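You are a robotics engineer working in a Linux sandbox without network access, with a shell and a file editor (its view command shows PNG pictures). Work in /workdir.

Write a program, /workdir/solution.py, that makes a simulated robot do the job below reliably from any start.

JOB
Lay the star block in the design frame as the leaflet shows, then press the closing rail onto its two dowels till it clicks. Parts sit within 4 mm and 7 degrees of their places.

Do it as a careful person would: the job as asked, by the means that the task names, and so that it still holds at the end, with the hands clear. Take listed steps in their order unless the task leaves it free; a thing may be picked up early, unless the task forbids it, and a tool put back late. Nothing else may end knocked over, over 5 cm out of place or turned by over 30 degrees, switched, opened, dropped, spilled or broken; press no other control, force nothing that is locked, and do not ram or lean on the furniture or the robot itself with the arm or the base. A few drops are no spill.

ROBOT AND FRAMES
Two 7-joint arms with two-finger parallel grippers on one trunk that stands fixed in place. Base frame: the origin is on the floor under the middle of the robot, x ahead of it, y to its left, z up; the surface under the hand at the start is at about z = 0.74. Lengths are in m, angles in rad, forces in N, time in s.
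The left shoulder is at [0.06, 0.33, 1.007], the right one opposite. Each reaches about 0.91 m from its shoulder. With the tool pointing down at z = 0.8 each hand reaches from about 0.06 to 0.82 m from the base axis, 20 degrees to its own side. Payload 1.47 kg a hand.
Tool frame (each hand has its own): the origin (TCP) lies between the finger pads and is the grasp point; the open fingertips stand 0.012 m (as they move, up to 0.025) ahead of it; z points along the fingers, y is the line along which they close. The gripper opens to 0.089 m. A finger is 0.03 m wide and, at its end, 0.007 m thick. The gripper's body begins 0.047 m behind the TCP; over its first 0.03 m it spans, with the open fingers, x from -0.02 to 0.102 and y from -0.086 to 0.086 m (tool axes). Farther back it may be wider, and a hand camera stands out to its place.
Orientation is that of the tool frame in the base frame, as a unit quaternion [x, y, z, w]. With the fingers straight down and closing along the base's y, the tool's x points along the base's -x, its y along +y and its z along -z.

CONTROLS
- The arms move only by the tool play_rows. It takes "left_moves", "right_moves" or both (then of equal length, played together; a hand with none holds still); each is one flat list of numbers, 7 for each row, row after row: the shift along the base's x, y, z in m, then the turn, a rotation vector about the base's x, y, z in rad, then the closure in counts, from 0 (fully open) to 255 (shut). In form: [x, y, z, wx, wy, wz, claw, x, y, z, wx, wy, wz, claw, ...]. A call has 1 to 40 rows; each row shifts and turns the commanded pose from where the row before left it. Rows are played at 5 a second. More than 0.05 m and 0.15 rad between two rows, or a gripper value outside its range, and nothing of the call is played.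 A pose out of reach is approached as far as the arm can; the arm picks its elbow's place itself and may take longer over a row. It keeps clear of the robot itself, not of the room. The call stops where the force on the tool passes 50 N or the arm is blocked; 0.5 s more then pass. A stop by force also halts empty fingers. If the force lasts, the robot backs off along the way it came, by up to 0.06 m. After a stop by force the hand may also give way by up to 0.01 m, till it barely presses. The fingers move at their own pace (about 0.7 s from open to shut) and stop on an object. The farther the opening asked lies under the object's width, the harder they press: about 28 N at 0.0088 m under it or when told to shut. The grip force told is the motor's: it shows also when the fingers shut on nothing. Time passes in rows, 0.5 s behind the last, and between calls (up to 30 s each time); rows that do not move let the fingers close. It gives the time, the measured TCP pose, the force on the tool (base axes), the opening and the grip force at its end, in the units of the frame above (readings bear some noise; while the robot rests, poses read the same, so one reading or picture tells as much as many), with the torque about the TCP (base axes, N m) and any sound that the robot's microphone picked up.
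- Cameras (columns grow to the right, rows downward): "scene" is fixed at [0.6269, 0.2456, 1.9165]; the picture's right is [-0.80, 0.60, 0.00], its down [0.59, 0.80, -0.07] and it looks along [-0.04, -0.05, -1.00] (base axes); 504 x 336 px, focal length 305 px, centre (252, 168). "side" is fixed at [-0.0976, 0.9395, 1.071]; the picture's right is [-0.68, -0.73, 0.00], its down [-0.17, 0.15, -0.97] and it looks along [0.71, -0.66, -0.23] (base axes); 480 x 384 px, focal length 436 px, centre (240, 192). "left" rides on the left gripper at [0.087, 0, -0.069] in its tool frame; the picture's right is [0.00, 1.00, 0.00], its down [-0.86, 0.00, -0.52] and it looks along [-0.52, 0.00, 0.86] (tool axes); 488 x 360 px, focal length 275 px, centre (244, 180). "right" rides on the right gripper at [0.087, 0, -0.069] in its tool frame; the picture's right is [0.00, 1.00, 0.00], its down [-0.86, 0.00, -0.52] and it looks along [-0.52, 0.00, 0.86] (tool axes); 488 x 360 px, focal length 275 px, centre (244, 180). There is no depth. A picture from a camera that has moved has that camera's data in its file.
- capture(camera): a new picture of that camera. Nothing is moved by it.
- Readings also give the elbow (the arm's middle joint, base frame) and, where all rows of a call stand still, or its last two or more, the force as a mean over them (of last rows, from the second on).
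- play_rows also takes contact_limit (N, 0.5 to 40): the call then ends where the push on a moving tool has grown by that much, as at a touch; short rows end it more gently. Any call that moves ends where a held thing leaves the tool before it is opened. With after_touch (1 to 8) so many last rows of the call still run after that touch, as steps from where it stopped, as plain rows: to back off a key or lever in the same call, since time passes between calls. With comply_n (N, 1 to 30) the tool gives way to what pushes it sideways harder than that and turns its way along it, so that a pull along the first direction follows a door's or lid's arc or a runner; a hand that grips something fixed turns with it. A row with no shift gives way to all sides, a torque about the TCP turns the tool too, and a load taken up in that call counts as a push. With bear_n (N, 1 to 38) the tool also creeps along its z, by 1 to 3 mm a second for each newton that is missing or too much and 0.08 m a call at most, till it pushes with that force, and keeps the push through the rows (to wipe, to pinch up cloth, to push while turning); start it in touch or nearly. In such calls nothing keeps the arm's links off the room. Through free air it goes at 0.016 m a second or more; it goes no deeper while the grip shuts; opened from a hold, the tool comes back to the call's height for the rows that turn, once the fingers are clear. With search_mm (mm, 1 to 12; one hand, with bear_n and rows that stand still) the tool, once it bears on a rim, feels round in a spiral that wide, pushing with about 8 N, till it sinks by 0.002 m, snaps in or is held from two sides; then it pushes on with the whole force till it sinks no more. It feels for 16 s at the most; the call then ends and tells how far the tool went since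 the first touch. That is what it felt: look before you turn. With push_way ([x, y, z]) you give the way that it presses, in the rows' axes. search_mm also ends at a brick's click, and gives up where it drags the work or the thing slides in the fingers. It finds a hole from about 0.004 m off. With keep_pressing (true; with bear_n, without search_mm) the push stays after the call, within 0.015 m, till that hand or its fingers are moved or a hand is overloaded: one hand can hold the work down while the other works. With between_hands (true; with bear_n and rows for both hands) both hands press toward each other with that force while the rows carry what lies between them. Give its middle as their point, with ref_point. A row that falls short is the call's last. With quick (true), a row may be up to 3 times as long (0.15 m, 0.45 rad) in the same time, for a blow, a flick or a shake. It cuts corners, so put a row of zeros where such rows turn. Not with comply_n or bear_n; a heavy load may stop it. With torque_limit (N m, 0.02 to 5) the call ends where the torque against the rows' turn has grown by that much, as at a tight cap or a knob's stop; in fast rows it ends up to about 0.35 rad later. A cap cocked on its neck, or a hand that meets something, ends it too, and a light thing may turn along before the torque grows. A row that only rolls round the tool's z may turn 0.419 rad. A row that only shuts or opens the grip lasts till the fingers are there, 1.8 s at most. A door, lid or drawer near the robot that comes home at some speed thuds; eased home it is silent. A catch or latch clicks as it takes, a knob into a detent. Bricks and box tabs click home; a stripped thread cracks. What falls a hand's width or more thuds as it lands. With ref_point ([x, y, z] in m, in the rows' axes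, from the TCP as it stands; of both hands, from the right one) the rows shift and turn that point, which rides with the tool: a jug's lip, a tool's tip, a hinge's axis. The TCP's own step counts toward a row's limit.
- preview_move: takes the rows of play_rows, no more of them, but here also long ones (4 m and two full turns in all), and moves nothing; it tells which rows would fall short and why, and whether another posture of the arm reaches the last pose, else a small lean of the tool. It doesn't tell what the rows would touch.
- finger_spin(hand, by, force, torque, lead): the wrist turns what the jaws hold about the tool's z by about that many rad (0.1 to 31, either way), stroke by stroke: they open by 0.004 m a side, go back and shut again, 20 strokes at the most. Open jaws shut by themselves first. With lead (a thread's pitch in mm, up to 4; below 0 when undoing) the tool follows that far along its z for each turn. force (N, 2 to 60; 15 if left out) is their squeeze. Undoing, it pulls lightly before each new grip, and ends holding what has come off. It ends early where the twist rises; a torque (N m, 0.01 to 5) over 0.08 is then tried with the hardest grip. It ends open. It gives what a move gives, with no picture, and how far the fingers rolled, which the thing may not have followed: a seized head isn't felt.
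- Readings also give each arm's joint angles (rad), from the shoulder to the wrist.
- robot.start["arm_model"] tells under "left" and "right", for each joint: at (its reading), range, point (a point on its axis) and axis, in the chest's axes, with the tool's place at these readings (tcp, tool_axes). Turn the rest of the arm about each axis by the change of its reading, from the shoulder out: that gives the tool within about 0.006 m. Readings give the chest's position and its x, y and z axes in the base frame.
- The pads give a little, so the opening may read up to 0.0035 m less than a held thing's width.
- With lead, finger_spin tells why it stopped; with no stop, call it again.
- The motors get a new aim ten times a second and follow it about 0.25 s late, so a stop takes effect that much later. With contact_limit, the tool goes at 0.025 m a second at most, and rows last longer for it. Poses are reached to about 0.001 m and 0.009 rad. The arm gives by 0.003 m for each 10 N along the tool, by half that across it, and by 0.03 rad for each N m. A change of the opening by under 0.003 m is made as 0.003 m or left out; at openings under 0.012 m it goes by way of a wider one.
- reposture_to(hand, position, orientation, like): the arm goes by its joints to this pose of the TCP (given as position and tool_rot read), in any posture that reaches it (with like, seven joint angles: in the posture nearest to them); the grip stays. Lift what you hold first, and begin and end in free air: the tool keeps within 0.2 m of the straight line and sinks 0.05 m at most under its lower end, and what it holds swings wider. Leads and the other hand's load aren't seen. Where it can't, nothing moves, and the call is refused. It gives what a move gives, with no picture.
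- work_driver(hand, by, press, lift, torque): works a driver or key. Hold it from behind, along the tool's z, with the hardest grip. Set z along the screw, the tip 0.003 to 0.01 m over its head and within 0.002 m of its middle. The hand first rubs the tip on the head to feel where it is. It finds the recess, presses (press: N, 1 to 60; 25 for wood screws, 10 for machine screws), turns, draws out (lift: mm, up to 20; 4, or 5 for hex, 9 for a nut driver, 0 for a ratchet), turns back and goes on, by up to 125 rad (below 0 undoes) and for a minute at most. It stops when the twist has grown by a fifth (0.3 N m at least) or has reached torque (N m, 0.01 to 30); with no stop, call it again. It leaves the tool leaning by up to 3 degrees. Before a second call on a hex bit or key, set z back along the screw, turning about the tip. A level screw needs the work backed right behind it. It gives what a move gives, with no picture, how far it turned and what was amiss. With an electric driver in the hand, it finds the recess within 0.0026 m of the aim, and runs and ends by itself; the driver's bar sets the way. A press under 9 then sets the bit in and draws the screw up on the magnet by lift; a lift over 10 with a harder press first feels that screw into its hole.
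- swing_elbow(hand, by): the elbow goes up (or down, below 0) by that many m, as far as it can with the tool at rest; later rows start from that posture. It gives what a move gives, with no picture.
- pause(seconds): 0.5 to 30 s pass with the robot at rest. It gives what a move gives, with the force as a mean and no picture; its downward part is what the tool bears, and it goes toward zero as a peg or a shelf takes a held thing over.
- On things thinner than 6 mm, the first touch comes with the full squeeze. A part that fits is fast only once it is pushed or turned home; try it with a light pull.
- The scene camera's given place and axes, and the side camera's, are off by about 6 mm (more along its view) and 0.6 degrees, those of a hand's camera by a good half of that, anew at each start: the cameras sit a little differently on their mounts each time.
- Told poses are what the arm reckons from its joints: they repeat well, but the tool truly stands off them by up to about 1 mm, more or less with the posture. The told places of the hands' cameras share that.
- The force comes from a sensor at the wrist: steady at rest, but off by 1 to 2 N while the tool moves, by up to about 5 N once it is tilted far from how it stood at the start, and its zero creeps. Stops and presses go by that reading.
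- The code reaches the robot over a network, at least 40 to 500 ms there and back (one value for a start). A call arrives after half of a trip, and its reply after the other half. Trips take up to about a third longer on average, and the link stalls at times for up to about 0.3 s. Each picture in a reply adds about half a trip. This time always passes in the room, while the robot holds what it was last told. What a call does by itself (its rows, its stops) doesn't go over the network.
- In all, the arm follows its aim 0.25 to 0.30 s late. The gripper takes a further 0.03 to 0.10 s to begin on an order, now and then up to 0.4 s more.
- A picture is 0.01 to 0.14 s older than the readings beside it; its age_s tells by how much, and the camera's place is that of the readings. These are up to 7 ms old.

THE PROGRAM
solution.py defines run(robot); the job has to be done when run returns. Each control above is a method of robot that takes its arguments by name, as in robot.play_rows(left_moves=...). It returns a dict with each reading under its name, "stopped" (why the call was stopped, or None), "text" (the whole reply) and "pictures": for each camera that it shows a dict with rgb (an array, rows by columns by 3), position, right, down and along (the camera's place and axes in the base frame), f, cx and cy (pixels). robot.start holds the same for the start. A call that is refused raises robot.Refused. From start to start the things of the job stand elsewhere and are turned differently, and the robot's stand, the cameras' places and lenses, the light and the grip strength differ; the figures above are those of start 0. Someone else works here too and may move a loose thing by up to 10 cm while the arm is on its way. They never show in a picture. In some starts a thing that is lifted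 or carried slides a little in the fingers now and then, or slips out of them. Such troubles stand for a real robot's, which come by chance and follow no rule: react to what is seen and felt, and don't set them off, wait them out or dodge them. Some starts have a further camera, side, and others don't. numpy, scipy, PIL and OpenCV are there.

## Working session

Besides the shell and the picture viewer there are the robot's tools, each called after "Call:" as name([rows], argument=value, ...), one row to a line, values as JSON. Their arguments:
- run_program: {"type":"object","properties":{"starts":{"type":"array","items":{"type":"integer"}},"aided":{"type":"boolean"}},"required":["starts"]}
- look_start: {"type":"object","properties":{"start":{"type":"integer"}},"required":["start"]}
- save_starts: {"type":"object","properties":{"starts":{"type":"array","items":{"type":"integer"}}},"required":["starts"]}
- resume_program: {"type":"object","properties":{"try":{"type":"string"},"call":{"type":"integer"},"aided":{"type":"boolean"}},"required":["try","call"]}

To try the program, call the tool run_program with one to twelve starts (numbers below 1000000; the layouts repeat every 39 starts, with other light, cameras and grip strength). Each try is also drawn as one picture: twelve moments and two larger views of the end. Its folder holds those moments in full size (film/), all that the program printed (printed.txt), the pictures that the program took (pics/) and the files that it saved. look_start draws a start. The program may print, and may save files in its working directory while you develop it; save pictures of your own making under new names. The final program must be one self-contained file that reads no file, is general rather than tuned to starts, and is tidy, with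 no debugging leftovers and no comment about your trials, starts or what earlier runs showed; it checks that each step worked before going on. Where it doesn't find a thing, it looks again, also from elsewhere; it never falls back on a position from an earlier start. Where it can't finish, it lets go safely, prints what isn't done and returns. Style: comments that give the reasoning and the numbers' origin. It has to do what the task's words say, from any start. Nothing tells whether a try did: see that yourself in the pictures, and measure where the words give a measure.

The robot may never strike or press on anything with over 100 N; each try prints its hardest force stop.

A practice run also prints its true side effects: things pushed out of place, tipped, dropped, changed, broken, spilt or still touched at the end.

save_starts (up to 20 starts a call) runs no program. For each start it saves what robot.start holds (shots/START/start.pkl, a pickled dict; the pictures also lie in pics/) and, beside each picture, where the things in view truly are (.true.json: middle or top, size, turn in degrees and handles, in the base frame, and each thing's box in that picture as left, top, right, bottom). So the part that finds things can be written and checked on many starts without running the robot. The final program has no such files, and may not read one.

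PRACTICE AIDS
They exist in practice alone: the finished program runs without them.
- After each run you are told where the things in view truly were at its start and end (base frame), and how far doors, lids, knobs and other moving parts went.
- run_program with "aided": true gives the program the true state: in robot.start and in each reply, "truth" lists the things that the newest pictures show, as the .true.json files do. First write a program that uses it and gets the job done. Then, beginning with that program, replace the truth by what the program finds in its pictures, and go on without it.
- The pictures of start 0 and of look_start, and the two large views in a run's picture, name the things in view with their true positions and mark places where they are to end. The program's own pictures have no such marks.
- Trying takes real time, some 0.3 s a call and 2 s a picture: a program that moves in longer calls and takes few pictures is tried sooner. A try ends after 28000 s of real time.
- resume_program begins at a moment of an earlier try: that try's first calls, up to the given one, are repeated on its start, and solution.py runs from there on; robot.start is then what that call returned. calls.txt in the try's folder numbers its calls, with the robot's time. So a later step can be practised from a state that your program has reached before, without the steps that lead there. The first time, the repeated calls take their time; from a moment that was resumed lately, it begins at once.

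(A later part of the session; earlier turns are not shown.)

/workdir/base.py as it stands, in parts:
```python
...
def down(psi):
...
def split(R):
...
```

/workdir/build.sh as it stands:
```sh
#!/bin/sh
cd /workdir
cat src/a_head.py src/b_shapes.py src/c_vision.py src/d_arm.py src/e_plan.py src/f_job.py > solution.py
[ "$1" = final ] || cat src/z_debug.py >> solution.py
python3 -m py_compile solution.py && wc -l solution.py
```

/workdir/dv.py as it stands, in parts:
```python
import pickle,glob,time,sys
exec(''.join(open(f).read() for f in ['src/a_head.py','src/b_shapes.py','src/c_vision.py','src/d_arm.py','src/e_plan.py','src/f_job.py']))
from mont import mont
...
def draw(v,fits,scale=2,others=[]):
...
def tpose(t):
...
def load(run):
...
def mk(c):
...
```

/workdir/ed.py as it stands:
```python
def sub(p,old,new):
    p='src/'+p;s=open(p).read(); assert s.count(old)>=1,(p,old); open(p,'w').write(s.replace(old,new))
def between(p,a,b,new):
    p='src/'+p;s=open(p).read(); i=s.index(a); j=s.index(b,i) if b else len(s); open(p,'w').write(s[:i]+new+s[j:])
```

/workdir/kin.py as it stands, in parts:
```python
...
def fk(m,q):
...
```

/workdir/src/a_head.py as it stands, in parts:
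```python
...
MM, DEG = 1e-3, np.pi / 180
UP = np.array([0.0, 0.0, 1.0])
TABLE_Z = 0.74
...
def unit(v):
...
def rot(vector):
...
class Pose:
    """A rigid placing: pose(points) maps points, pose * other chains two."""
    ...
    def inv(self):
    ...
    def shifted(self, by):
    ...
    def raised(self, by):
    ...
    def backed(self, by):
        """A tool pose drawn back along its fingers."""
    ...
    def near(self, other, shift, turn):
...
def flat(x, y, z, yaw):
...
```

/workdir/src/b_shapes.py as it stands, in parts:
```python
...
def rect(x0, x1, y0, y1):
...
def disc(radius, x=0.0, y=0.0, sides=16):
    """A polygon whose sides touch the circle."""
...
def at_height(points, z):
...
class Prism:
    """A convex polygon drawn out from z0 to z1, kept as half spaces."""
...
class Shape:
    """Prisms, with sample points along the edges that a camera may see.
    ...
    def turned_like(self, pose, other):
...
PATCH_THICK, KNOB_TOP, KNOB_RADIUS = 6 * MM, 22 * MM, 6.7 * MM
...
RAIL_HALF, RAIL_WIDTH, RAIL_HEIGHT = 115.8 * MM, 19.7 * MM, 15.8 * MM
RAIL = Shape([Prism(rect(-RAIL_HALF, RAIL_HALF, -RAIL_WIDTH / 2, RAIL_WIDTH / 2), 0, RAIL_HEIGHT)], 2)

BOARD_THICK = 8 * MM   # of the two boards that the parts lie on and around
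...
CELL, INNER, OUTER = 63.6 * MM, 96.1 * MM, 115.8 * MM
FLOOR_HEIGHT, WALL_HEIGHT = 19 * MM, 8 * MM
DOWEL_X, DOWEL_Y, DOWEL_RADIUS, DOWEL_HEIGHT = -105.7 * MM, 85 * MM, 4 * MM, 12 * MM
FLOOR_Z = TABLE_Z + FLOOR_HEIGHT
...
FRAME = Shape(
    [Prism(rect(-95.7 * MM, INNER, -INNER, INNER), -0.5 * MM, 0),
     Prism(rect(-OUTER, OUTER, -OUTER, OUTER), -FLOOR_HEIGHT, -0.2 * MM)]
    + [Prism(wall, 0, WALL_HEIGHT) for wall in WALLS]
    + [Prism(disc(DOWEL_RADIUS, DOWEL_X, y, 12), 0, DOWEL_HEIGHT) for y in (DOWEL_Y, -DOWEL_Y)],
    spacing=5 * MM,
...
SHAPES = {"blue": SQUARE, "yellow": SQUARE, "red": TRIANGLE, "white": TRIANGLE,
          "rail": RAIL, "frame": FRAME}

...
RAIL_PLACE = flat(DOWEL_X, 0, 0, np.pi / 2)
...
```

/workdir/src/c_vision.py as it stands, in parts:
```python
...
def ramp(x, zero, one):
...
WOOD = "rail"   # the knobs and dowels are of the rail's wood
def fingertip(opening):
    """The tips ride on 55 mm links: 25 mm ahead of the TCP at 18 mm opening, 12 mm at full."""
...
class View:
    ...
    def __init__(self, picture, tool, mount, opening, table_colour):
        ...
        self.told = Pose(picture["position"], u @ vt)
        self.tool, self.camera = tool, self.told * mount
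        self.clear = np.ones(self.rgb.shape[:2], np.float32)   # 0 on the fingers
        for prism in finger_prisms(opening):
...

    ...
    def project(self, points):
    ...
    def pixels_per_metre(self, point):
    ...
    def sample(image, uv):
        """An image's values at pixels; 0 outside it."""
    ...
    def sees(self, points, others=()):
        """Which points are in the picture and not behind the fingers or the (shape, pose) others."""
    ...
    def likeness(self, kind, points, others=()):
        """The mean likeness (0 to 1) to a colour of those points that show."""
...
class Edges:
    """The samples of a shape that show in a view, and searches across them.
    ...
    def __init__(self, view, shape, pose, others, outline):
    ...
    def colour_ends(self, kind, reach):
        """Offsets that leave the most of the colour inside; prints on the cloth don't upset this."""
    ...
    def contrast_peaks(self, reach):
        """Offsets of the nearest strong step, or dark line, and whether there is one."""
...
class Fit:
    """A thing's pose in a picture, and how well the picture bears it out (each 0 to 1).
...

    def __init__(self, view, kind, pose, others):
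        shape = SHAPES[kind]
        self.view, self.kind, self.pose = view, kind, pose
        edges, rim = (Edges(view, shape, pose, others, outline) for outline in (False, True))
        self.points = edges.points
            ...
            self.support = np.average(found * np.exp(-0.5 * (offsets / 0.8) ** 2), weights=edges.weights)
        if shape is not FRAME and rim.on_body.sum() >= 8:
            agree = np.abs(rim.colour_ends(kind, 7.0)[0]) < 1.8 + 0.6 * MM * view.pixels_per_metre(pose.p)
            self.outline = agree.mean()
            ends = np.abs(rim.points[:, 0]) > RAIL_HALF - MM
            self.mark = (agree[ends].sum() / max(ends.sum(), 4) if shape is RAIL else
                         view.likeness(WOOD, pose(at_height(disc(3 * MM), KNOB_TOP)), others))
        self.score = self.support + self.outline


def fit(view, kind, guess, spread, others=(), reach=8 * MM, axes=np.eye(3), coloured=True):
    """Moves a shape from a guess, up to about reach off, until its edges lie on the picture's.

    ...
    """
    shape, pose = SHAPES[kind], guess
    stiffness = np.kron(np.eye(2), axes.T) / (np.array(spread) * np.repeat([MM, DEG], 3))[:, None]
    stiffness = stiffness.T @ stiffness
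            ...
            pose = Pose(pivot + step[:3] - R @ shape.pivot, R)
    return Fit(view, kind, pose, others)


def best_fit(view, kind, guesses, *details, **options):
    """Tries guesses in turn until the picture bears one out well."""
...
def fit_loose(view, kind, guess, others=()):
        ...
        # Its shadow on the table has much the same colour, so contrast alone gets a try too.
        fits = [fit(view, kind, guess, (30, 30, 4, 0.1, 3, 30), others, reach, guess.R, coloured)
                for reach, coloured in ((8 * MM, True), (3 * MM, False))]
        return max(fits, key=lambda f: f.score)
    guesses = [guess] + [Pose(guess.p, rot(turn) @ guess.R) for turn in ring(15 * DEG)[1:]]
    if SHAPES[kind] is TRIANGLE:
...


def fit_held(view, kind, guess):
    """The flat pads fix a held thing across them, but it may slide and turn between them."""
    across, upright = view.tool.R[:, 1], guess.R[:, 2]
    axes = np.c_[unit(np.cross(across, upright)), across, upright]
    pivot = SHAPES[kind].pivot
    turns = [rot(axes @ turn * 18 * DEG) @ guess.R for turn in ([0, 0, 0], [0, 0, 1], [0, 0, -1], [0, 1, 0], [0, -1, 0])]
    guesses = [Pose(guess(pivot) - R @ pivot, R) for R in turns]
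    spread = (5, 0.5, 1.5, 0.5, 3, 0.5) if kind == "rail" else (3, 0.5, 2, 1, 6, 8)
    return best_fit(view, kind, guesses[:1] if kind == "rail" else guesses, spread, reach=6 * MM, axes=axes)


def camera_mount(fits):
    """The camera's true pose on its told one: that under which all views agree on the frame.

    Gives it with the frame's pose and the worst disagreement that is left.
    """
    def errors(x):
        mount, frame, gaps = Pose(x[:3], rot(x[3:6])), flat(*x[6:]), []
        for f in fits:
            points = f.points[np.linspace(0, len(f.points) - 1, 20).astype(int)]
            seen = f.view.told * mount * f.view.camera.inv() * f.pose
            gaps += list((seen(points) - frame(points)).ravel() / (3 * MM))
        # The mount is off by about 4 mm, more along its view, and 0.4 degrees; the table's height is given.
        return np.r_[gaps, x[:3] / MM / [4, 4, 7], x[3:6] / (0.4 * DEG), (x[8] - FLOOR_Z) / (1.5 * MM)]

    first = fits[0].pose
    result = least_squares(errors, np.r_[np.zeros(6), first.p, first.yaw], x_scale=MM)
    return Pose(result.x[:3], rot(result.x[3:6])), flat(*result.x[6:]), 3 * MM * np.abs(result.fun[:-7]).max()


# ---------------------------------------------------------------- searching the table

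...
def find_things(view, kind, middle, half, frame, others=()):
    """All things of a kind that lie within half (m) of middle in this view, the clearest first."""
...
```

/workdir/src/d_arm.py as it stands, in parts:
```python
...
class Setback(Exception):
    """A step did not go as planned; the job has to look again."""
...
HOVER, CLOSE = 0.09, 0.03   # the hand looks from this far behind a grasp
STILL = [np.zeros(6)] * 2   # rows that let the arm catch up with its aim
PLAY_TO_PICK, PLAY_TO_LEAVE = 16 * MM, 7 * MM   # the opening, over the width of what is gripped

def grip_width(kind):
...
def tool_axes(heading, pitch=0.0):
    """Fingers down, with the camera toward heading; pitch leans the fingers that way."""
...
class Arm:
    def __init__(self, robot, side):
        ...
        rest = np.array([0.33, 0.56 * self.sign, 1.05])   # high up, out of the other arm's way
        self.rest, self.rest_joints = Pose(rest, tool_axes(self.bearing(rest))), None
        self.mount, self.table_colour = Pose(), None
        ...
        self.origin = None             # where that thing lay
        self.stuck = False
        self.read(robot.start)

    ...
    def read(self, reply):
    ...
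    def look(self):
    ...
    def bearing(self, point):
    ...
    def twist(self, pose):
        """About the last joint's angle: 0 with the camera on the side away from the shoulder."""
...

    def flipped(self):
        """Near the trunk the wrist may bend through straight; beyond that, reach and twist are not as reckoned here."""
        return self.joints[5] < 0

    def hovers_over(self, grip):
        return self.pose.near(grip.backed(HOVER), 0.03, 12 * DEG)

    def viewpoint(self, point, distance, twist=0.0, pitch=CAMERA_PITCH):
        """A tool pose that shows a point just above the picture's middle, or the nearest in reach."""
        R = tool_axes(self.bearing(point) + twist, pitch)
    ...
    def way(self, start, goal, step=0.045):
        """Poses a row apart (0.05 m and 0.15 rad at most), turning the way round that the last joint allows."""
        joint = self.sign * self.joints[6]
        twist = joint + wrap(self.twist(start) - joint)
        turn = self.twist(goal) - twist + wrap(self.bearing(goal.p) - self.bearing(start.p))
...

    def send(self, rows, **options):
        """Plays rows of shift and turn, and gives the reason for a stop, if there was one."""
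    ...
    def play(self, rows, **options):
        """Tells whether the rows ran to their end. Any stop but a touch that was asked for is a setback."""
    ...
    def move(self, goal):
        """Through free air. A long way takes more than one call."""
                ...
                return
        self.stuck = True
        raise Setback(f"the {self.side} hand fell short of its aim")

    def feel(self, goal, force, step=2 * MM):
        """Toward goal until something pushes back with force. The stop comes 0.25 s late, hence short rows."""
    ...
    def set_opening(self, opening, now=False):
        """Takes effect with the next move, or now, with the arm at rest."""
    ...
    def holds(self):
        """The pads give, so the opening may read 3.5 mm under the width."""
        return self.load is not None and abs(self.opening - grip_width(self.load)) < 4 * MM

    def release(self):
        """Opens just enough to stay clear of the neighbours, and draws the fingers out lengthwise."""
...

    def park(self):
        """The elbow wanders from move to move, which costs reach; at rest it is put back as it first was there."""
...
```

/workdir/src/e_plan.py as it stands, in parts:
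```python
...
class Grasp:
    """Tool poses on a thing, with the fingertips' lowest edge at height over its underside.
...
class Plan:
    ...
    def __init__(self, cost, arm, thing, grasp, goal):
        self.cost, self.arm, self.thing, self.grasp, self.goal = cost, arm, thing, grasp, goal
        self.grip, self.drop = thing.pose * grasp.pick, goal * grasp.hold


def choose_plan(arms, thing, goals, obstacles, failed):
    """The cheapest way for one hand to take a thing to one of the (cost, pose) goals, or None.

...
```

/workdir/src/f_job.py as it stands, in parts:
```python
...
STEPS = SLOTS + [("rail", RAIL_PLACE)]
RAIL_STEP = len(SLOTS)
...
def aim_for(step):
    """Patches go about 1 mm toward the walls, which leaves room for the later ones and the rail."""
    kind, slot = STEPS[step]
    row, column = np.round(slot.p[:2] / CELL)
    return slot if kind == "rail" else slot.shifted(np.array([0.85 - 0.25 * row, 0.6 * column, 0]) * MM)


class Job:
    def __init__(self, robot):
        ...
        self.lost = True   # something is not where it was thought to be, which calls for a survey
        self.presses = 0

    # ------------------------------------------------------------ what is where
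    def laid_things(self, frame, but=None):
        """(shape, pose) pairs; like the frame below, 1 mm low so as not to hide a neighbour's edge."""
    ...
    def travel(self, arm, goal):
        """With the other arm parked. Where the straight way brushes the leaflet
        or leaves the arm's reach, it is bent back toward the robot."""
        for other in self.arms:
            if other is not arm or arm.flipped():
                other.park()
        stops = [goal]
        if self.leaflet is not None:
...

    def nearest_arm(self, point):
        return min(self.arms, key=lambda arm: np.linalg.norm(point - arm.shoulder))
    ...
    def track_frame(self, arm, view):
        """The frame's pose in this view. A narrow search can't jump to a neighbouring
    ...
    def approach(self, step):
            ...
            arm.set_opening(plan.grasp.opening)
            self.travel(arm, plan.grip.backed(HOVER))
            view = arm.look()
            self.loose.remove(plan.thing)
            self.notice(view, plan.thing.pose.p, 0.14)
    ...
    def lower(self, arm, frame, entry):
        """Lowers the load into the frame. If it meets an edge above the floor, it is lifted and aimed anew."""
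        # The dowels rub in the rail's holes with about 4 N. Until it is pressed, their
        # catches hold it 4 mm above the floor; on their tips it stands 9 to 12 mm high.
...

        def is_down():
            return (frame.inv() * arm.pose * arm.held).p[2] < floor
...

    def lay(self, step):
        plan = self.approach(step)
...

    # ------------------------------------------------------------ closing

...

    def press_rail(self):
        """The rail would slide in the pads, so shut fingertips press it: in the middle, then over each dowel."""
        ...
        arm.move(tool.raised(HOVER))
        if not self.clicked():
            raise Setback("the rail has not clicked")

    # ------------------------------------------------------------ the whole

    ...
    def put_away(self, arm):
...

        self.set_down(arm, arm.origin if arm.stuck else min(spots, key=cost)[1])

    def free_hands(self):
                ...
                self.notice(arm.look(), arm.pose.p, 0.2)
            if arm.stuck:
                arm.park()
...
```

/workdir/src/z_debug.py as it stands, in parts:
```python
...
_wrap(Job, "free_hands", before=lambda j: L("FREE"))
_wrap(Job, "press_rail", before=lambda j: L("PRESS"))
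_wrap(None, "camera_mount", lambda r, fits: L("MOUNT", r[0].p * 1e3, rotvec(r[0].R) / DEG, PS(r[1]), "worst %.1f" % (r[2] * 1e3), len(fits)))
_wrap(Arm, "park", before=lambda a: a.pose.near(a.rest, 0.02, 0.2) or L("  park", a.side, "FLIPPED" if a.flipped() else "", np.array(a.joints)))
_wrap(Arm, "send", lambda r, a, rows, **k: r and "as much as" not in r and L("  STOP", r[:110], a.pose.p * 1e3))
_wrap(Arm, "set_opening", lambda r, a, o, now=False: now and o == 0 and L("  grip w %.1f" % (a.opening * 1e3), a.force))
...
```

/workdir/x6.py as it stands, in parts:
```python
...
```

```bash
cd /workdir && cp -r src src_bak17 && cat > e1.py <<'E'
from ed import *
# ---- shapes
sub('b_shapes.py','''RAIL = Shape([Prism(rect(-RAIL_HALF, RAIL_HALF, -RAIL_WIDTH / 2, RAIL_WIDTH / 2), 0, RAIL_HEIGHT)], 2)
''','''RAIL, TIPPED_RAIL = (Shape([Prism(rect(-RAIL_HALF, RAIL_HALF, -width / 2, width / 2), 0, height)], 2)
                     for width, height in ((RAIL_WIDTH, RAIL_HEIGHT), (RAIL_HEIGHT, RAIL_WIDTH)))
''')
sub('b_shapes.py','''"rail": RAIL, "frame": FRAME}''','''"rail": RAIL, "tipped rail": TIPPED_RAIL, "frame": FRAME}''')
# ---- vision
sub('c_vision.py','''    def __init__(self, view, kind, pose, others):
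        shape = SHAPES[kind]
        self.view, self.kind, self.pose = view, kind, pose
''','''    def __init__(self, view, kind, shape, pose, others):
        self.view, self.kind, self.pose = view, kind, pose
''')
between('c_vision.py','''        if shape is not FRAME and rim.on_body.sum() >= 8:''','''        self.score = self.support''','''        if shape is not FRAME and rim.on_body.sum() >= 8:
            scale = MM * view.pixels_per_metre(pose.p)
            self.outline = np.mean(np.abs(rim.colour_ends(kind, 7.0)[0]) < 1.8 + 0.6 * scale)
            if kind == "rail":   # an end face in the shade loses its colour, so the ends get 4 mm of leeway
                ends = rim.colour_ends(kind, 7.0 + 6 * scale)[0][np.abs(rim.points[:, 0]) > RAIL_HALF - MM]
                self.mark = np.sum(np.abs(ends) < 1.8 + 4 * scale) / max(len(ends), 4)
            else:
                self.mark = view.likeness(WOOD, pose(at_height(disc(3 * MM), KNOB_TOP)), others)
''')
sub('c_vision.py','''def fit(view, kind, guess, spread, others=(), reach=8 * MM, axes=np.eye(3), coloured=True):''','''def fit(view, kind, guess, spread, others=(), reach=8 * MM, axes=np.eye(3), coloured=True, shape=None):''')
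sub('c_vision.py','''    shape, pose = SHAPES[kind], guess
    stiffness''','''    shape, pose = shape or SHAPES[kind], guess
    stiffness''')
sub('c_vision.py','return Fit(view, kind, pose, others)','return Fit(view, kind, shape, pose, others)')
sub('b_shapes.py','''"rail": RAIL, "tipped rail": TIPPED_RAIL, "frame": FRAME}''','''"rail": RAIL, "frame": FRAME}''')
sub('c_vision.py','''        fits = [fit(view, kind, guess, (30, 30, 4, 0.1, 3, 30), others, reach, guess.R, coloured)
                for reach, coloured in ((8 * MM, True), (3 * MM, False))]
        return max(fits, key=lambda f: f.score)
''','''        fits = [fit(view, kind, guess, (30, 30, 4, 0.1, 3, 30), others, reach, guess.R, coloured, shape)
                for shape in (RAIL, TIPPED_RAIL) for reach, coloured in ((8 * MM, True), (3 * MM, False))]
        return max(fits, key=lambda f: f.score - 0.1 * (f in fits[2:]))   # on its side only after a fall
''')
between('c_vision.py','def fit_held(','def camera_mount','''def fit_held(view, kind, guess):
    """The flat pads fix a held thing across them, but it may slide and turn between them."""
    across, upright = view.tool.R[:, 1], guess.R[:, 2]
    options = {"reach": 6 * MM, "axes": np.c_[unit(np.cross(across, upright)), across, upright]}
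    if kind == "rail":
        shape = TIPPED_RAIL if is_tipped(view.opening) else RAIL
        return fit(view, kind, guess, (5, 0.5, 1.5, 0.5, 3, 0.5), shape=shape, **options)
    # The fingers hide too much of a patch to tell a small tilt, so a tilt has to fit clearly better.
    level = fit(view, kind, guess, (3, 0.5, 2, 0.3, 0.3, 8), **options)
    pivot = SHAPES[kind].pivot
    turns = [rot(axis * 18 * DEG) @ guess.R for axis in (0 * UP, upright, -upright, across, -across)]
    turned = best_fit(view, kind, [Pose(guess(pivot) - R @ pivot, R) for R in turns], (3, 0.5, 2, 1, 6, 8), **options)
    return turned if turned.score > level.score + 0.2 else level


def is_tipped(opening):
    """Whether fingers at this opening hold a rail that lay on its side."""
    return opening < (RAIL_WIDTH + RAIL_HEIGHT) / 2


def shows_holes(rail):
    """Whether a rail lies upside down: its blind holes, 9 mm wide, are then dark spots on top."""
    for middle in (DOWEL_Y, -DOWEL_Y):
        line = rail.pose(np.array([[middle + step * MM, 0, RAIL_HEIGHT] for step in range(-12, 13)]))
        light = rail.view.sample(rail.view.tone, rail.view.project(line))[:, 2]
        if rail.view.sees(line).all() and min(light[0], light[-1]) - light.min() > 0.5:
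            return True
    return False


''')
sub('c_vision.py','''        self.tool, self.camera = tool, self.told * mount
''','''        self.tool, self.opening, self.camera = tool, opening, self.told * mount
''')
# ---- arm
sub('d_arm.py','''PLAY_TO_PICK, PLAY''','''REST_JOINTS = [-0.7, -0.35, 0.0, 2.1, 0.0, 1.35, 0.0]   # elbow up, wrist bent down; the same for both arms
PLAY_TO_PICK, PLAY''')
sub('d_arm.py','''self.rest, self.rest_joints = Pose(rest, tool_axes(self.bearing(rest))), None''','''self.rest = Pose(rest, tool_axes(self.bearing(rest)))''')
sub('d_arm.py','''        self.stuck = False
        self.read(robot.start)''','''        self.shortfalls = 0            # since the arm was last parked
        self.read(robot.start)''')
between('d_arm.py','    def flipped(self):','    def hovers_over','''    def flipped(self):
        """Fingers that lean far outward may take the wrist through straight, which turns the last joint by half."""
        return self.joints[5] < 0

    def awkward(self):
        """The arm picks its own posture, and may drift to within 0.6 rad of a joint's end."""
        return self.flipped() or (np.abs(self.joints)[[0, 1, 2, 4]] > [2.45, 1.42, 2.45, 2.45]).any()

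''')
sub('d_arm.py','''        joint = self.sign * self.joints[6]
''','''        joint = 0 if self.flipped() else self.sign * self.joints[6]
''')
sub('d_arm.py','''        self.stuck = True
        raise''','''        self.shortfalls += 1
        raise''')
sub('d_arm.py','''        """The pads give, so the opening may read 3.5 mm under the width."""
        return self.load is not None and abs(self.opening - grip_width(self.load)) < 4 * MM''','''        """The pads give a little, and a rail on its side is 4 mm narrower."""
        return self.load is not None and abs(self.opening - grip_width(self.load)) < 5 * MM''')
between('d_arm.py','    def park(self):',None,'''    def reposture(self, pose, joints):
        """Goes by the joints, and tells whether the robot found a way."""
        try:
            self.read(self.robot.reposture_to(hand=self.side, position=pose.p.tolist(), like=joints,
                                              orientation=Rotation.from_matrix(pose.R).as_quat().tolist()))
        except self.robot.Refused:
            return False
        return True

    def park(self):
        """The posture wanders from move to move, which costs reach; at rest it is put right."""
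        if not self.pose.near(self.rest, 0.02, 0.2):
            with contextlib.suppress(Setback):   # then the way by the joints below gets it there
                self.move(self.rest)
        if np.abs(np.subtract(self.joints, REST_JOINTS)).max() > 0.7 and not self.reposture(self.rest, REST_JOINTS):
            # A flipped wrist has to pass through straight, too far off the direct line; so it halts near there.
            wrist = self.rest * Pose([-0.076, 0, -0.247])
            straight = wrist * Pose(R=rot([0, 1, 0])) * wrist.inv() * self.rest
            self.reposture(straight, REST_JOINTS[:5] + [REST_JOINTS[5] - 1, 0.0])
            self.reposture(self.rest, REST_JOINTS)
        self.shortfalls = 0
''')
# ---- plan
sub('e_plan.py','''        self.grip, self.drop = thing.pose * grasp.pick, goal * grasp.hold
''','''        self.grip, self.drop = thing.pose * grasp.pick, goal * grasp.hold
        # Turning fingers that lean by more than 25 degrees swings the wrist through straight.
        turn = abs(arm.twist(self.grip) - arm.twist(self.drop))
        self.cost += ramp(grasp.hold.tilt, 25 * DEG, 45 * DEG) * turn / (90 * DEG)
''')
# ---- job
sub('f_job.py','''    """Patches go about 1 mm toward the walls, which leaves room for the later ones and the rail."""
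    kind, slot = STEPS[step]
    row, column = np.round(slot.p[:2] / CELL)
    return slot if kind == "rail" else slot.shifted(np.array([0.85 - 0.25 * row, 0.6 * column, 0]) * MM)''','''    """Patches go about 1 mm toward the walls, which leaves room for the later ones and the rail.
    The rail goes to the outside of its play on the dowels, to clear the ends of the side walls."""
    kind, slot = STEPS[step]
    row, column = np.round(slot.p[:2] / CELL)
    return slot.shifted(np.array([-0.5, 0, 0] if kind == "rail" else [0.85 - 0.25 * row, 0.6 * column, 0]) * MM)''')
sub('f_job.py','''        self.presses = 0
''','')
sub('f_job.py','''        for other in self.arms:
            if other is not arm or arm.flipped():
                other.park()
''','''        self.other(arm).park()
        if arm.shortfalls > 1 or arm.awkward() and not arm.load:   # a load goes along only as a last resort
            arm.park()
''')
sub('f_job.py','''    def nearest_arm(self, point):''','''    def other(self, arm):
        return self.arms[arm is self.arms[0]]

    def nearest_arm(self, point):''')
sub('f_job.py','''            self.travel(arm, plan.grip.backed(HOVER))
            view = arm.look()
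''','''            self.failed.append(plan.grip)   # unless the hand gets there
            self.travel(arm, plan.grip.backed(HOVER))
            self.failed.pop()
            view = arm.look()
''')
between('f_job.py','''        # The dowels rub in the rail's holes''','''        def is_down():''','''        # The dowels rub in the rail's holes with about 4 N; off them, it stands 8 to 12 mm high.
        # A patch on a neighbour stands 6 mm high, and its height in the fingers may read 3 mm too high.
        rail = arm.load == "rail"
        above, force, floor = (DOWEL_HEIGHT + 4 * MM, 7, 6.5 * MM) if rail else (WALL_HEIGHT + 5 * MM, 3, 4.2 * MM)

''')
between('f_job.py','    def lay(self, step):','    # ------------------------------------------------------------ closing','''    def turn_over(self, giver, roll):
        """Rolls the rail about its length by passing it to the other hand; each leans half of that to its own side."""
        taker, middle = self.other(giver), Pose([0.47, 0, 0.89])   # a level hand clears the knobs at this height
        giver.held = giver.pose.inv() * RAIL.turned_like(giver.pose * giver.held, giver.pose)
        height = RAIL_WIDTH if is_tipped(giver.opening) else RAIL_HEIGHT
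        before = middle * Pose(R=rot([-giver.sign * roll / 2, 0, 0])) * Pose(-height / 2 * UP)
        after = middle * Pose(R=rot([-taker.sign * roll / 2, 0, 0])) * Pose(-RAIL_HEIGHT / 2 * UP)
        grasp = Grasp("rail", 0, 4 * MM, 0, 0, -0.09 * np.sign(giver.held.inv().p[0]))   # by the free end
        self.travel(giver, middle * giver.held.inv())
        self.check_load(giver)
        giver.move(before * giver.held.inv())
        taker.set_opening(grasp.opening)
        taker.move((after * grasp.pick).backed(HOVER))
        taker.load, taker.held, taker.origin = "rail", grasp.hold.inv(), giver.origin
        if taker.feel(after * grasp.pick, 5, 3 * MM):
            taker.set_opening(0, now=True)
        if not taker.holds():
            taker.release()
            raise Setback("the other hand missed the rail")
        giver.release()
        giver.park()
        taker.move(middle * taker.held.inv())
        self.put_away(taker)

    def lay(self, step):
        plan = self.approach(step)
        arm, thing = plan.arm, plan.thing
        self.failed += [plan.grip, plan.drop]
        self.pick(plan)
        # A fall may have rolled the rail. From its side, a quarter turn leaves it upright or upside down.
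        roll = thing.kind == "rail" and (np.pi / 2 if is_tipped(arm.opening) else np.pi * shows_holes(thing))
        if roll and arm.held.tilt < 20 * DEG:
            self.turn_over(arm, roll)
        elif roll:   # leaning fingers would be in the other hand's way
            self.put_away(arm)
        elif plan.goal.p[2] < TABLE_Z + FLOOR_HEIGHT / 2:
            self.set_down(arm, plan.goal)
        else:
            self.set_in(arm, step, plan.goal)
            self.failed = []

''')
between('f_job.py','    def press_rail(self):','    # ------------------------------------------------------------ the whole','''    def press(self, along):
        """Presses the rail with shut fingertips, as it would slide in the pads. Gives how high it stays there."""
        top = self.frame * RAIL_PLACE * flat(along, 0, RAIL_HEIGHT + fingertip(0), 0)
        arm, outward = self.nearest_arm(top.p), -self.frame.R[:, 0]
        tool = min((Pose(top.p - 2 * MM * outward, tool_axes(turn.yaw)) for turn in RAIL.turns(top)),
                   key=lambda pose: abs(arm.twist(pose)))
        arm.set_opening(0)
        self.travel(arm, tool.raised(0.04))
        arm.move(tool.raised(0.016))
        unloaded = arm.force
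        arm.feel(tool.raised(-4 * MM), 4)
        # Its play on the dowels lets it hang on a side wall's end; a light stroke outward draws it off.
        arm.send(STILL + [(*MM * outward, 0, 0, 0)] * 4 + STILL, bear_n=7)
        for _ in range(25):
            push = arm.force - unloaded
            if self.clicked() or push[2] > 44:   # the robot stops by itself at 50 N
                break
            # 2 mm add about 4 N. The arm bows sideways under that, so it yields to the side force.
            arm.play([(*push[:2] / 6 * MM, -2 * MM, 0, 0, 0), *STILL])
        height = arm.pose.p[2] - top.p[2]
        arm.move(tool.raised(HOVER))
        return height

    def close_rail(self):
        """Presses in the middle, then over each dowel, until the click is heard."""
        heights = [self.press(along) for along in (0, DOWEL_Y, -DOWEL_Y) if not self.clicked()]
        if not self.clicked():
            if max(heights) > 3 * MM:   # it stands on something, and has to be laid anew
                del self.laid[RAIL_STEP]
            raise Setback("the rail has not clicked")

''')
sub('f_job.py','''        if not self.clicked():
            self.press_rail()
''','''        self.close_rail()
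''')
sub('f_job.py','arm.origin if arm.stuck else','arm.origin if arm.shortfalls else')
sub('f_job.py','            if arm.stuck:','            if arm.shortfalls:')
sub('z_debug.py','_wrap(Job, "press_rail", before=lambda j: L("PRESS"))','''_wrap(Job, "press", lambda r, j, a: L("  height %.1f" % (r * 1e3)), lambda j, a: L("PRESS", a))
_wrap(Job, "turn_over", before=lambda j, a, r: L("TURNOVER", a.side, r))
_wrap(Arm, "reposture", lambda r, a, p, q: L("  reposture", a.side, r, np.array(a.joints)))''')
sub('z_debug.py','_wrap(Arm, "send", lambda','_wrap(Arm, "send", lambda r, a, rows, **k: "bear_n" in k and L("  bear", a.force, a.pose.p * 1e3, r))\n_wrap(Arm, "send", lambda')
E
python3 e1.py && ./build.sh && python3 x6.py && python3 - <<'E'
exec(open('/workdir/dv.py').read())
from types import SimpleNamespace as NS
d=pickle.load(open('shots/0/start.pkl','rb'));d.setdefault('text','');a=Arm(NS(start=d),'left')
wrist = a.rest * Pose([-0.076, 0, -0.247]);s=wrist * Pose(R=rot([0, 1, 0])) * wrist.inv() * a.rest;print(wrist.p,s.p,s.R[:,2])
from kin import fk
print(fk(d['arm_model']['left'],np.array(REST_JOINTS))[2]+d['chest position'])
E
```

```text
1626 solution.py
104 [([0.613, 0.323, 0.756], 48.0)]
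  cand rail [615.6 325.2 750.8] y48.5 t0.3 sup 0.90 out 0.83 col 0.99 mark 0.40 share 1.00 n 75 True
  cand rail [603.8 225.6 744.4] y4.5 t1.4 sup 0.55 out 0.00 col 0.82 mark 0.12 share 0.61 n 49 False
111 [([0.613, 0.323, 0.756], 48.0)]
  cand rail [615.4 325.2 750.9] y48.2 t0.0 sup 0.88 out 0.83 col 0.99 mark 0.40 share 1.00 n 75 True
195 [([0.613, 0.323, 0.756], 48.0)]
  cand rail [612.9 322.7 751.4] y48.2 t0.6 sup 0.88 out 0.84 col 0.98 mark 0.50 share 1.00 n 75 True
  cand rail [604.4 210.1 744.1] y3.6 t0.8 sup 0.57 out 0.38 col 0.17 mark 0.00 share 0.03 n 19 False
208 [([0.474, 0.098, 0.75], -88.0)]
  cand rail [473.5  97.9 740.6] y92.3 t0.7 sup 0.91 out 1.00 col 1.00 mark 1.00 share 0.82 n 57 True
  cand rail [474.5 168.1 746.5] y92.6 t1.3 sup 0.58 out 0.59 col 0.71 mark 1.00 share 0.98 n 71 False
  cand rail [470.9 225.4 744.9] y93.1 t1.5 sup 0.37 out 0.30 col 0.56 mark 0.00 share 0.88 n 68 False
254 [([0.474, 0.098, 0.75], -88.0)]
  cand rail [471.9  97.4 746.5] y91.1 t1.5 sup 0.83 out 0.90 col 1.00 mark 1.00 share 1.00 n 98 True
[0.272 0.511 1.297] [0.462 0.672 1.227] [ 0.64   0.546 -0.54 ]
[[ 0.06   0.33   1.007]
 [ 0.06   0.33   1.007]
 [-0.017  0.265  1.282]
 [ 0.021  0.297  1.3  ]
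 [ 0.289  0.523  1.316]
 [ 0.289  0.523  1.316]
 [ 0.35   0.575  1.222]]
```

```bash
cd /workdir && cat > x7.py <<'E'
exec(open('dv.py').read())
V=load('017_start63');F=flat(.6045,.1028,.7595,2.6*DEG)
v=mk(V[104]);f=find_things(v,'rail',np.array([.616,.325,.75]),.14,F,[(FRAME,F)])[0]
rim=Edges(v,RAIL,f.pose,[],True);sc=MM*v.pixels_per_metre(f.pose.p);m=np.abs(rim.points[:,0])>RAIL_HALF-MM
print(sc,rim.points[m][:,0],rim.colour_ends('rail',7+6*sc)[0][m])
im=draw(v,[f],3);mp=cv2.resize(((v.maps['rail']+1)*127).astype(np.uint8),None,fx=3,fy=3)
cv2.imwrite('v/a.png',np.hstack([im[200:1000,560:900],cv2.cvtColor(mp,8)[200:1000,560:900]]))
E
python3 x7.py
```

```text
1.1172406364709302 [ 0.116  0.116  0.116  0.116  0.116 -0.116 -0.116 -0.116 -0.116 -0.116] [-4.25 -3.75  1.25  8.75 13.75 13.75 10.75 10.25  7.25  4.25]
```

View /workdir/v/a.png

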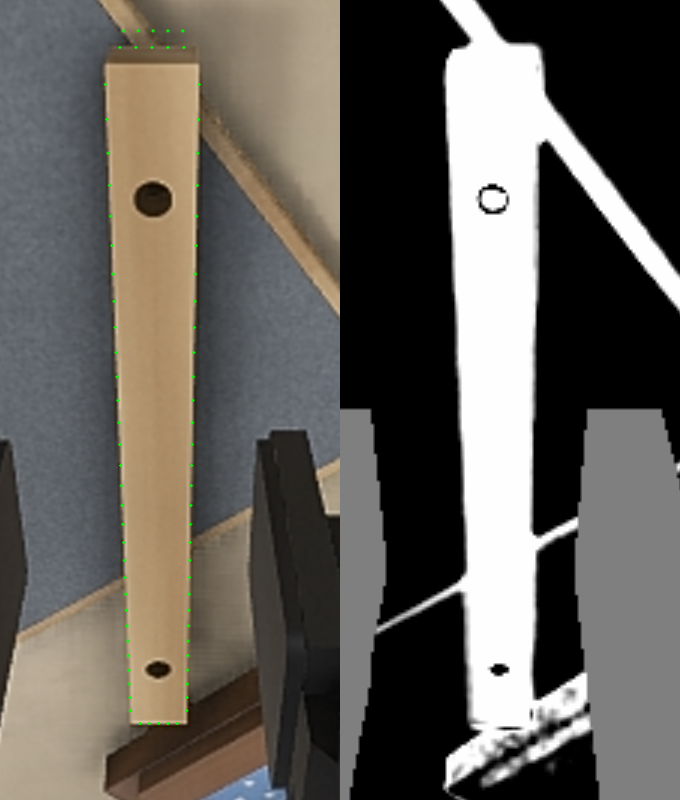

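```bash
cd /workdir && cat > e2.py <<'E'
from ed import *
between('c_vision.py','''        self.support = self.outline = self.mark = 0.0''','''        self.score = self.support''','''        self.support = self.outline = self.mark = 0.0
        if len(edges.points) >= 8:
            offsets, found = edges.contrast_peaks(2.0)
            sharp = found * np.exp(-0.5 * (offsets / 0.8) ** 2)
            self.support = np.average(sharp, weights=edges.weights)
        if shape is not FRAME and min(len(edges.points), rim.on_body.sum()) >= 8:
            agree = np.abs(rim.colour_ends(kind, 7.0)[0]) < 1.8 + 0.6 * MM * view.pixels_per_metre(pose.p)
            self.outline = agree.mean()
            if kind == "rail":   # where it abuts other wood, only contrast shows its end
                ends = [values[np.abs(samples.points[:, 0]) > RAIL_HALF - MM]
                        for samples, values in ((rim, agree), (edges, sharp))]
                self.mark = max(end.sum() / max(len(end), 4) for end in ends)
            else:
                self.mark = view.likeness(WOOD, pose(at_height(disc(3 * MM), KNOB_TOP)), others)
''')
E
python3 e2.py && ./build.sh && python3 x6.py && cat > x8.py <<'E'
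# rail finding on all recorded free views: misses, false positives, holes
exec(open('dv.py').read())
n=miss=0
for f in sorted(glob.glob(sys.argv[1])):
    run=f[5:];V=load(run);out=[]
    for i,c in enumerate(V):
        if c['load'] or not c['truth'] or (i%3 and i>13): continue
        T={tpose(t)[0]:(tpose(t)[1],t) for t in c['truth']}
        F=next((flat(*tpose(t)[1].p[:2],FLOOR_Z,tpose(t)[1].yaw+np.pi/2) for cc in V for t in cc['truth'] if tpose(t)[0]=='frame'))
        v=mk(c);fs=find_things(v,'rail',v.camera.p,.4 if i<5 else .25,F,[(FRAME,F.raised(-MM))])
        for g in fs:
            n+=1
            if 'rail' not in T or np.linalg.norm(g.pose.p[:2]-T['rail'][0].p[:2])>.03: out.append('%d:FP(%.0f,%.0f s%.2f m%.2f)'%(i,*g.pose.p[:2]*1e3,g.score,g.mark))
            elif shows_holes(g)!=(T['rail'][1]['tilt']>170): out.append('%d:holes%d'%(i,shows_holes(g)))
    if out: print(run,*out,flush=True)
print(n)
E
(timeout 560 python3 x8.py 'runs/016_*' > x8a.txt & timeout 560 python3 x8.py 'runs/017_*' > x8b.txt; wait); cat x8a.txt x8b.txt | cut -c1-400
```

```text
1628 solution.py
104 [([0.613, 0.323, 0.756], 48.0)]
  cand rail [615.6 325.2 750.8] y48.5 t0.3 sup 0.90 out 0.83 col 0.99 mark 0.76 share 1.00 n 75 True
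  cand rail [603.8 225.6 744.4] y4.5 t1.4 sup 0.55 out 0.00 col 0.82 mark 0.78 share 0.61 n 49 False
111 [([0.613, 0.323, 0.756], 48.0)]
  cand rail [615.4 325.2 750.9] y48.2 t0.0 sup 0.88 out 0.83 col 0.99 mark 0.64 share 1.00 n 75 True
195 [([0.613, 0.323, 0.756], 48.0)]
  cand rail [612.9 322.7 751.4] y48.2 t0.6 sup 0.88 out 0.84 col 0.98 mark 0.66 share 1.00 n 75 True
  cand rail [604.4 210.1 744.1] y3.6 t0.8 sup 0.57 out 0.38 col 0.17 mark 0.48 share 0.03 n 19 False
208 [([0.474, 0.098, 0.75], -88.0)]
  cand rail [473.5  97.9 740.6] y92.3 t0.7 sup 0.91 out 1.00 col 1.00 mark 1.00 share 0.82 n 57 True
  cand rail [474.5 168.1 746.5] y92.6 t1.3 sup 0.58 out 0.59 col 0.71 mark 1.00 share 0.98 n 71 False
  cand rail [470.9 225.4 744.9] y93.1 t1.5 sup 0.37 out 0.30 col 0.56 mark 0.20 share 0.88 n 68 False
254 [([0.474, 0.098, 0.75], -88.0)]
  cand rail [471.9  97.4 746.5] y91.1 t1.5 sup 0.83 out 0.90 col 1.00 mark 1.00 share 1.00 n 98 True
65
83
```

```bash
cd /workdir && cat > x9.py <<'E'
exec(open('dv.py').read())
rows=[]
for f in sorted(glob.glob(sys.argv[1])):
    run=f[5:];V=load(run)
    idx=[]
    for l in open(f+'/log.txt'):
        if ' look ' in l: cur=int(l.split()[2]);steps=[];idx.append((cur,steps,[None]))
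        elif idx and ' fit frame ' in l: idx[-1][2][0]=l
        elif ' CHECK ' in l and 'True' in l: steps.append((int(l.split()[2]),l))
    import re
    laid={}
    for cur,steps,fl in idx:
        if not steps: continue
        num=lambda l:[float(x) for x in re.search(r'\[([^\]]*)\] y(\S+)',l).group(1).split()]+[float(re.search(r'\] y(\S+)',l).group(1))]
        a=num(fl[0]);F=flat(*np.array(a[:3])*MM,a[3]*DEG);v=mk(V[cur])
        for s,l in steps: a=num(l);laid[s]=STEPS[s][1]*flat(*np.array(a[:3])*MM,a[3]*DEG)
        if len(steps)>1 and len(laid)<14: continue
        for s,l in steps:
            if s==13: continue
            others=[(FRAME,F.raised(-MM))]+[(SHAPES[STEPS[t][0]],F*p.raised(-MM)) for t,p in laid.items() if t!=s]
            g=fit(v,STEPS[s][0],F*laid[s],(5,5,1.5,4,4,8),others,4*MM)
            rows.append((run,cur,s,len(steps)>1,g.pose.tilt/DEG,(F.inv()*g.pose).p[2]*1e3,np.linalg.norm(((F*laid[s]).inv()*g.pose).p[:2])*1e3,g.support,g.share))
pickle.dump(rows,open(sys.argv[2],'wb'))
E
(python3 x9.py 'runs/01[56]_*' x9a.pkl & python3 x9.py 'runs/017_*' x9b.pkl; wait); python3 - <<'E'
import pickle,numpy as np
np.set_printoptions(suppress=True,precision=2,linewidth=200)
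R=pickle.load(open('/workdir/x9a.pkl','rb'))+pickle.load(open('/workdir/x9b.pkl','rb'))
for insp in(False,True):
    a=np.array([r[4:] for r in R if r[3]==insp]);print(insp,len(a));print(np.percentile(a,[0,1,50,90,99,100],axis=0).T)
E
```

```text
False 398
[[ 0.04  0.12  0.65  1.24  1.87  4.44]
 [-0.74 -0.5   0.59  1.48  2.29  3.09]
 [ 0.01  0.02  0.14  0.3   0.61  1.96]
 [ 0.67  0.8   0.92  0.95  0.96  0.98]
 [ 0.99  1.    1.    1.    1.    1.  ]]
True 1027
[[ 0.01  0.08  0.77  2.46  5.03  8.84]
 [-1.99 -0.98 -0.    1.35  2.31  2.67]
 [ 0.01  0.01  0.15  0.49  1.24  2.96]
 [ 0.54  0.66  0.91  0.95  0.97  0.97]
 [ 0.98  1.    1.    1.    1.    1.  ]]
```

```bash
cd /workdir && cat > e3.py <<'E'
from ed import *
between('f_job.py','    def check_laid(','''        pose = frame.inv() * found.pose''','''    def fit_laid(self, view, frame, step, spread):
        others = [(FRAME, frame.raised(-MM)), *self.laid_things(frame, step)]
        return fit(view, STEPS[step][0], frame * self.laid[step], spread, others, 4 * MM)

    def check_laid(self, view, frame, step):
        """Whether the view shows this step's thing in its place; its pose is kept if so."""
        found = self.fit_laid(view, frame, step, (5, 5, 0.7, 1, 1, 8))
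''')
between('f_job.py','''        view = arm.look()
        if not self.check_laid(''','''    def turn_over''','''        view = arm.look()
        frame = self.track_frame(arm, view)
        # From this close a tilt shows to 1 degree; with an edge on its neighbour, a patch leans by 6 or more.
        if kind != "rail" and self.fit_laid(view, frame, step, (5, 5, 1.5, 4, 4, 8)).pose.tilt > 3.5 * DEG:
            del self.laid[step]
        elif not self.check_laid(view, frame, step):
            self.inspect()
        if step not in self.laid:
            raise Setback(f"the {kind} part does not lie in its place")

''')
E
python3 e3.py; cat > build.sh <<'E'
#!/bin/sh
cd /workdir
cat src/a_head.py src/b_shapes.py src/c_vision.py src/d_arm.py src/e_plan.py src/f_job.py > solution.py
[ "$1" = final ] || cat src/z_debug.py >> solution.py
[ -f "tests/$1.py" ] && cat "tests/$1.py" >> solution.py
python3 -m py_compile solution.py && wc -l solution.py
E
mkdir -p tests; cat > tests/park.py <<'E'

def _run(robot):
    print(robot.start.keys())
    job = Job(robot); a = job.arms[0]; a.closure = 255
    print(a.joints); a.park(); print(a.joints, a.pose.p, a.opening)
E
./build.sh park; sed -n '270,276p' runs/017_start67/calls.txt; awk '/PRESS/{print $1; exit}' runs/017_start65/log.txt; awk '$2>515 && $2<560' runs/017_start65/calls.txt | tr '\n' ';'
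```

```text
1638 solution.py
270 465.8 s play_rows
271 467.3 s play_rows
272 476.3 s play_rows
273 477.5 s play_rows
274 479.2 s play_rows
275 480.4 s play_rows
276 484.6 s reposture_to
456.1
322 515.2 s play_rows;323 516.4 s play_rows;324 517.8 s play_rows;325 518.9 s play_rows;326 520.1 s play_rows;327 521.3 s play_rows;328 522.5 s play_rows;329 523.7 s play_rows;330 524.8 s play_rows;331 526.0 s play_rows;332 527.2 s play_rows;333 528.4 s play_rows;334 529.6 s play_rows;335 530.7 s play_rows;336 531.9 s play_rows;337 533.1 s play_rows;338 534.3 s play_rows;339 535.7 s play_rows;340 536.9 s play_rows;341 539.6 s play_rows;342 539.7 s capture;343 546.5 s play_rows;344 547.7 s play_rows;345 549.4 s play_rows;346 550.6 s play_rows;347 551.8 s play_rows;348 553.0 s play_rows;349 554.1 s play_rows;350 555.3 s play_rows;351 556.5 s play_rows;352 557.7 s play_rows;353 558.9 s play_rows;
```

Call:
resume_program(try="017_start67", call=275)

```text
start 67: the program ran to its end; ended at 478 s after 1 calls; force stops 0; side effects: none; picture: runs/018_start67/film.png
truly, at the start (base frame, m): design frame middle [0.559, 0.218, 0.755], turned -91.0 degrees; yellow square patch middle [0.586, 0.505, 0.759], turned -87.0 degrees; blue square patch middle [0.57, 0.614, 0.759], turned -7.0 degrees; red triangle patch middle [0.502, 0.02, 0.759], turned -88.0 degrees; white triangle patch middle [0.502, -0.063, 0.759], turned -93.0 degrees; blue square patch middle [0.408, 0.531, 0.751], turned 47.0 degrees; red triangle patch middle [0.585, -0.066, 0.759], turned 3.0 degrees; white triangle patch middle [0.514, -0.198, 0.759], turned 4.0 degrees; blue square patch middle [0.321, 0.334, 0.751], turned 147.0 degrees; red triangle patch middle [0.636, -0.185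, 0.759], turned -127.0 degrees; white triangle patch middle [0.587, 0.02, 0.759], turned 178.0 degrees; blue square patch middle [0.72, 0.486, 0.759], turned 64.0 degrees; red triangle patch middle [0.796, -0.063, 0.752], turned -30.0 degrees; white triangle patch middle [0.711, 0.034, 0.759], turned -62.0 degrees; closing rail middle [0.57, 0.714, 0.748], turned 180.0 degrees; star block triangle parts board middle [0.586, -0.065, 0.744], turned -90.0 degrees
truly, at the end (base frame, m): design frame middle [0.559, 0.218, 0.755], turned -91.0 degrees; yellow square patch middle [0.56, 0.217, 0.771], turned -92.0 degrees; blue square patch middle [0.621, 0.152, 0.771], turned -91.0 degrees; red triangle patch middle [0.562, 0.281, 0.771], turned 89.0 degrees; white triangle patch middle [0.56, 0.284, 0.771], turned -91.0 degrees; blue square patch middle [0.624, 0.281, 0.771], turned -1.0 degrees; red triangle patch middle [0.621, 0.215, 0.771], turned -2.0 degrees; white triangle patch middle [0.559, 0.152, 0.771], turned 89.0 degrees; blue square patch middle [0.494, 0.155, 0.771], turned 89.0 degrees; red triangle patch middle [0.556, 0.155, 0.771], turned -91.0 degrees; white triangle patch middle [0.624, 0.217, 0.771], turned 179.0 degrees; blue square patch middle [0.497, 0.283, 0.771], turned 88.0 degrees; red triangle patch middle [0.328, 0.561, 0.752], turned -4.0 degrees; white triangle patch middle [0.711, 0.034, 0.759], turned -62.0 degrees; closing rail middle [0.57, 0.714, 0.748], turned 180.0 degrees; star block square parts board middle [0.586, 0.505, 0.744], turned -90.0 degrees
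dict_keys(['stopped', 'text', 't', 'left_position', 'left_tool_rot', 'left_ft_force', 'left_mean force', 'left_torque', 'left_width', 'left_grip_force', 'left_joint angles', 'left_elbow', 'right_position', 'right_tool_rot', 'right_ft_force', 'right_mean force', 'right_torque', 'right_width', 'right_grip_force', 'right_joint angles', 'right_elbow', "left joints allow a turn about the tool's z of", 'chest position', 'chest axes', 'pictures', 'arm_model'])
[-2.672, -0.511, 1.492, 1.731, -2.63, -1.466, 2.599]
[-0.689, -0.421, -0.012, 2.211, -0.005, 1.354, 0.007] [0.3 0.6 1. ] 0.0215
t 478.2 views 0
```

```bash
cd /workdir && cat runs/018_start67/log.txt; awk '$2>412 && $2<427' runs/017_start67/calls.txt | tr '\n' ';'; awk '$2>450 && $2<458' runs/017_start65/calls.txt | tr '\n' ';'; awk '$2>611 && $2<622' runs/017_start63/calls.txt | tr '\n' ';'
```

```text
 478.2   reposture left True [-0.7 -0.4 -0.   2.2 -0.   1.4  0. ]
236 412.9 s play_rows;237 413.0 s capture;238 414.1 s play_rows;239 415.0 s play_rows;240 415.8 s play_rows;241 417.2 s play_rows;242 423.3 s play_rows;243 424.7 s play_rows;244 426.2 s play_rows;281 453.3 s play_rows;282 454.5 s play_rows;283 456.1 s play_rows;284 456.1 s capture;285 457.7 s play_rows;294 612.3 s play_rows;295 613.8 s play_rows;296 615.8 s play_rows;297 616.2 s capture;298 620.9 s play_rows;299 621.4 s capture;
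```

Call:
resume_program(try="017_start67", call=242)

```text
start 67: the program ran to its end; ended at 424 s after 3 calls; force stops 0; side effects: st point3 is still touched; picture: runs/019_start67/film.png
truly, at the start (base frame, m): design frame middle [0.559, 0.218, 0.755], turned -91.0 degrees; yellow square patch middle [0.586, 0.505, 0.759], turned -87.0 degrees; blue square patch middle [0.57, 0.614, 0.759], turned -7.0 degrees; red triangle patch middle [0.502, 0.02, 0.759], turned -88.0 degrees; white triangle patch middle [0.502, -0.063, 0.759], turned -93.0 degrees; blue square patch middle [0.408, 0.531, 0.751], turned 47.0 degrees; red triangle patch middle [0.585, -0.066, 0.759], turned 3.0 degrees; white triangle patch middle [0.514, -0.198, 0.759], turned 4.0 degrees; blue square patch middle [0.321, 0.334, 0.751], turned 147.0 degrees; red triangle patch middle [0.636, -0.185, 0.759], turned -127.0 degrees; white triangle patch middle [0.587, 0.02, 0.759], turned 178.0 degrees; blue square patch middle [0.72, 0.486, 0.759], turned 64.0 degrees; red triangle patch middle [0.796, -0.063, 0.752], turned -30.0 degrees; white triangle patch middle [0.711, 0.034, 0.759], turned -62.0 degrees; closing rail middle [0.57, 0.714, 0.748], turned 180.0 degrees; star block triangle parts board middle [0.586, -0.065, 0.744], turned -90.0 degrees
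truly, at the end (base frame, m): design frame middle [0.559, 0.218, 0.755], turned -91.0 degrees; yellow square patch middle [0.56, 0.217, 0.771], turned -92.0 degrees; blue square patch middle [0.621, 0.152, 0.771], turned -91.0 degrees; red triangle patch middle [0.562, 0.281, 0.771], turned 89.0 degrees; white triangle patch middle [0.56, 0.284, 0.771], turned -91.0 degrees; blue square patch middle [0.624, 0.281, 0.771], turned -1.0 degrees; red triangle patch middle [0.621, 0.215, 0.771], turned -2.0 degrees; white triangle patch middle [0.559, 0.152, 0.771], turned 89.0 degrees; blue square patch middle [0.494, 0.155, 0.771], turned 89.0 degrees; red triangle patch middle [0.556, 0.155, 0.771], turned -91.0 degrees; white triangle patch middle [0.624, 0.217, 0.771], turned 179.0 degrees; blue square patch middle [0.497, 0.283, 0.771], turned 88.0 degrees; red triangle patch middle [0.327, 0.559, 1.012], turned -14.0 degrees; white triangle patch middle [0.711, 0.034, 0.759], turned -62.0 degrees; closing rail middle [0.57, 0.714, 0.748], turned 180.0 degrees; star block square parts board middle [0.586, 0.505, 0.744], turned -90.0 degrees
dict_keys(['stopped', 'text', 't', 'left_position', 'left_tool_rot', 'left_ft_force', 'left_mean force', 'left_torque', 'left_width', 'left_grip_force', 'left_joint angles', 'left_elbow', 'right_position', 'right_tool_rot', 'right_ft_force', 'right_mean force', 'right_torque', 'right_width', 'right_grip_force', 'right_joint angles', 'right_elbow', "left joints allow a turn about the tool's z of", 'chest position', 'chest axes', 'pictures', 'arm_model'])
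[-2.695, -0.363, 1.656, 1.71, -2.78, -1.412, 2.754]
[-2.695, -0.363, 1.656, 1.71, -2.78, -1.412, 2.754] [0.3 0.6 1. ] 0.0141
t 423.3 views 0
```

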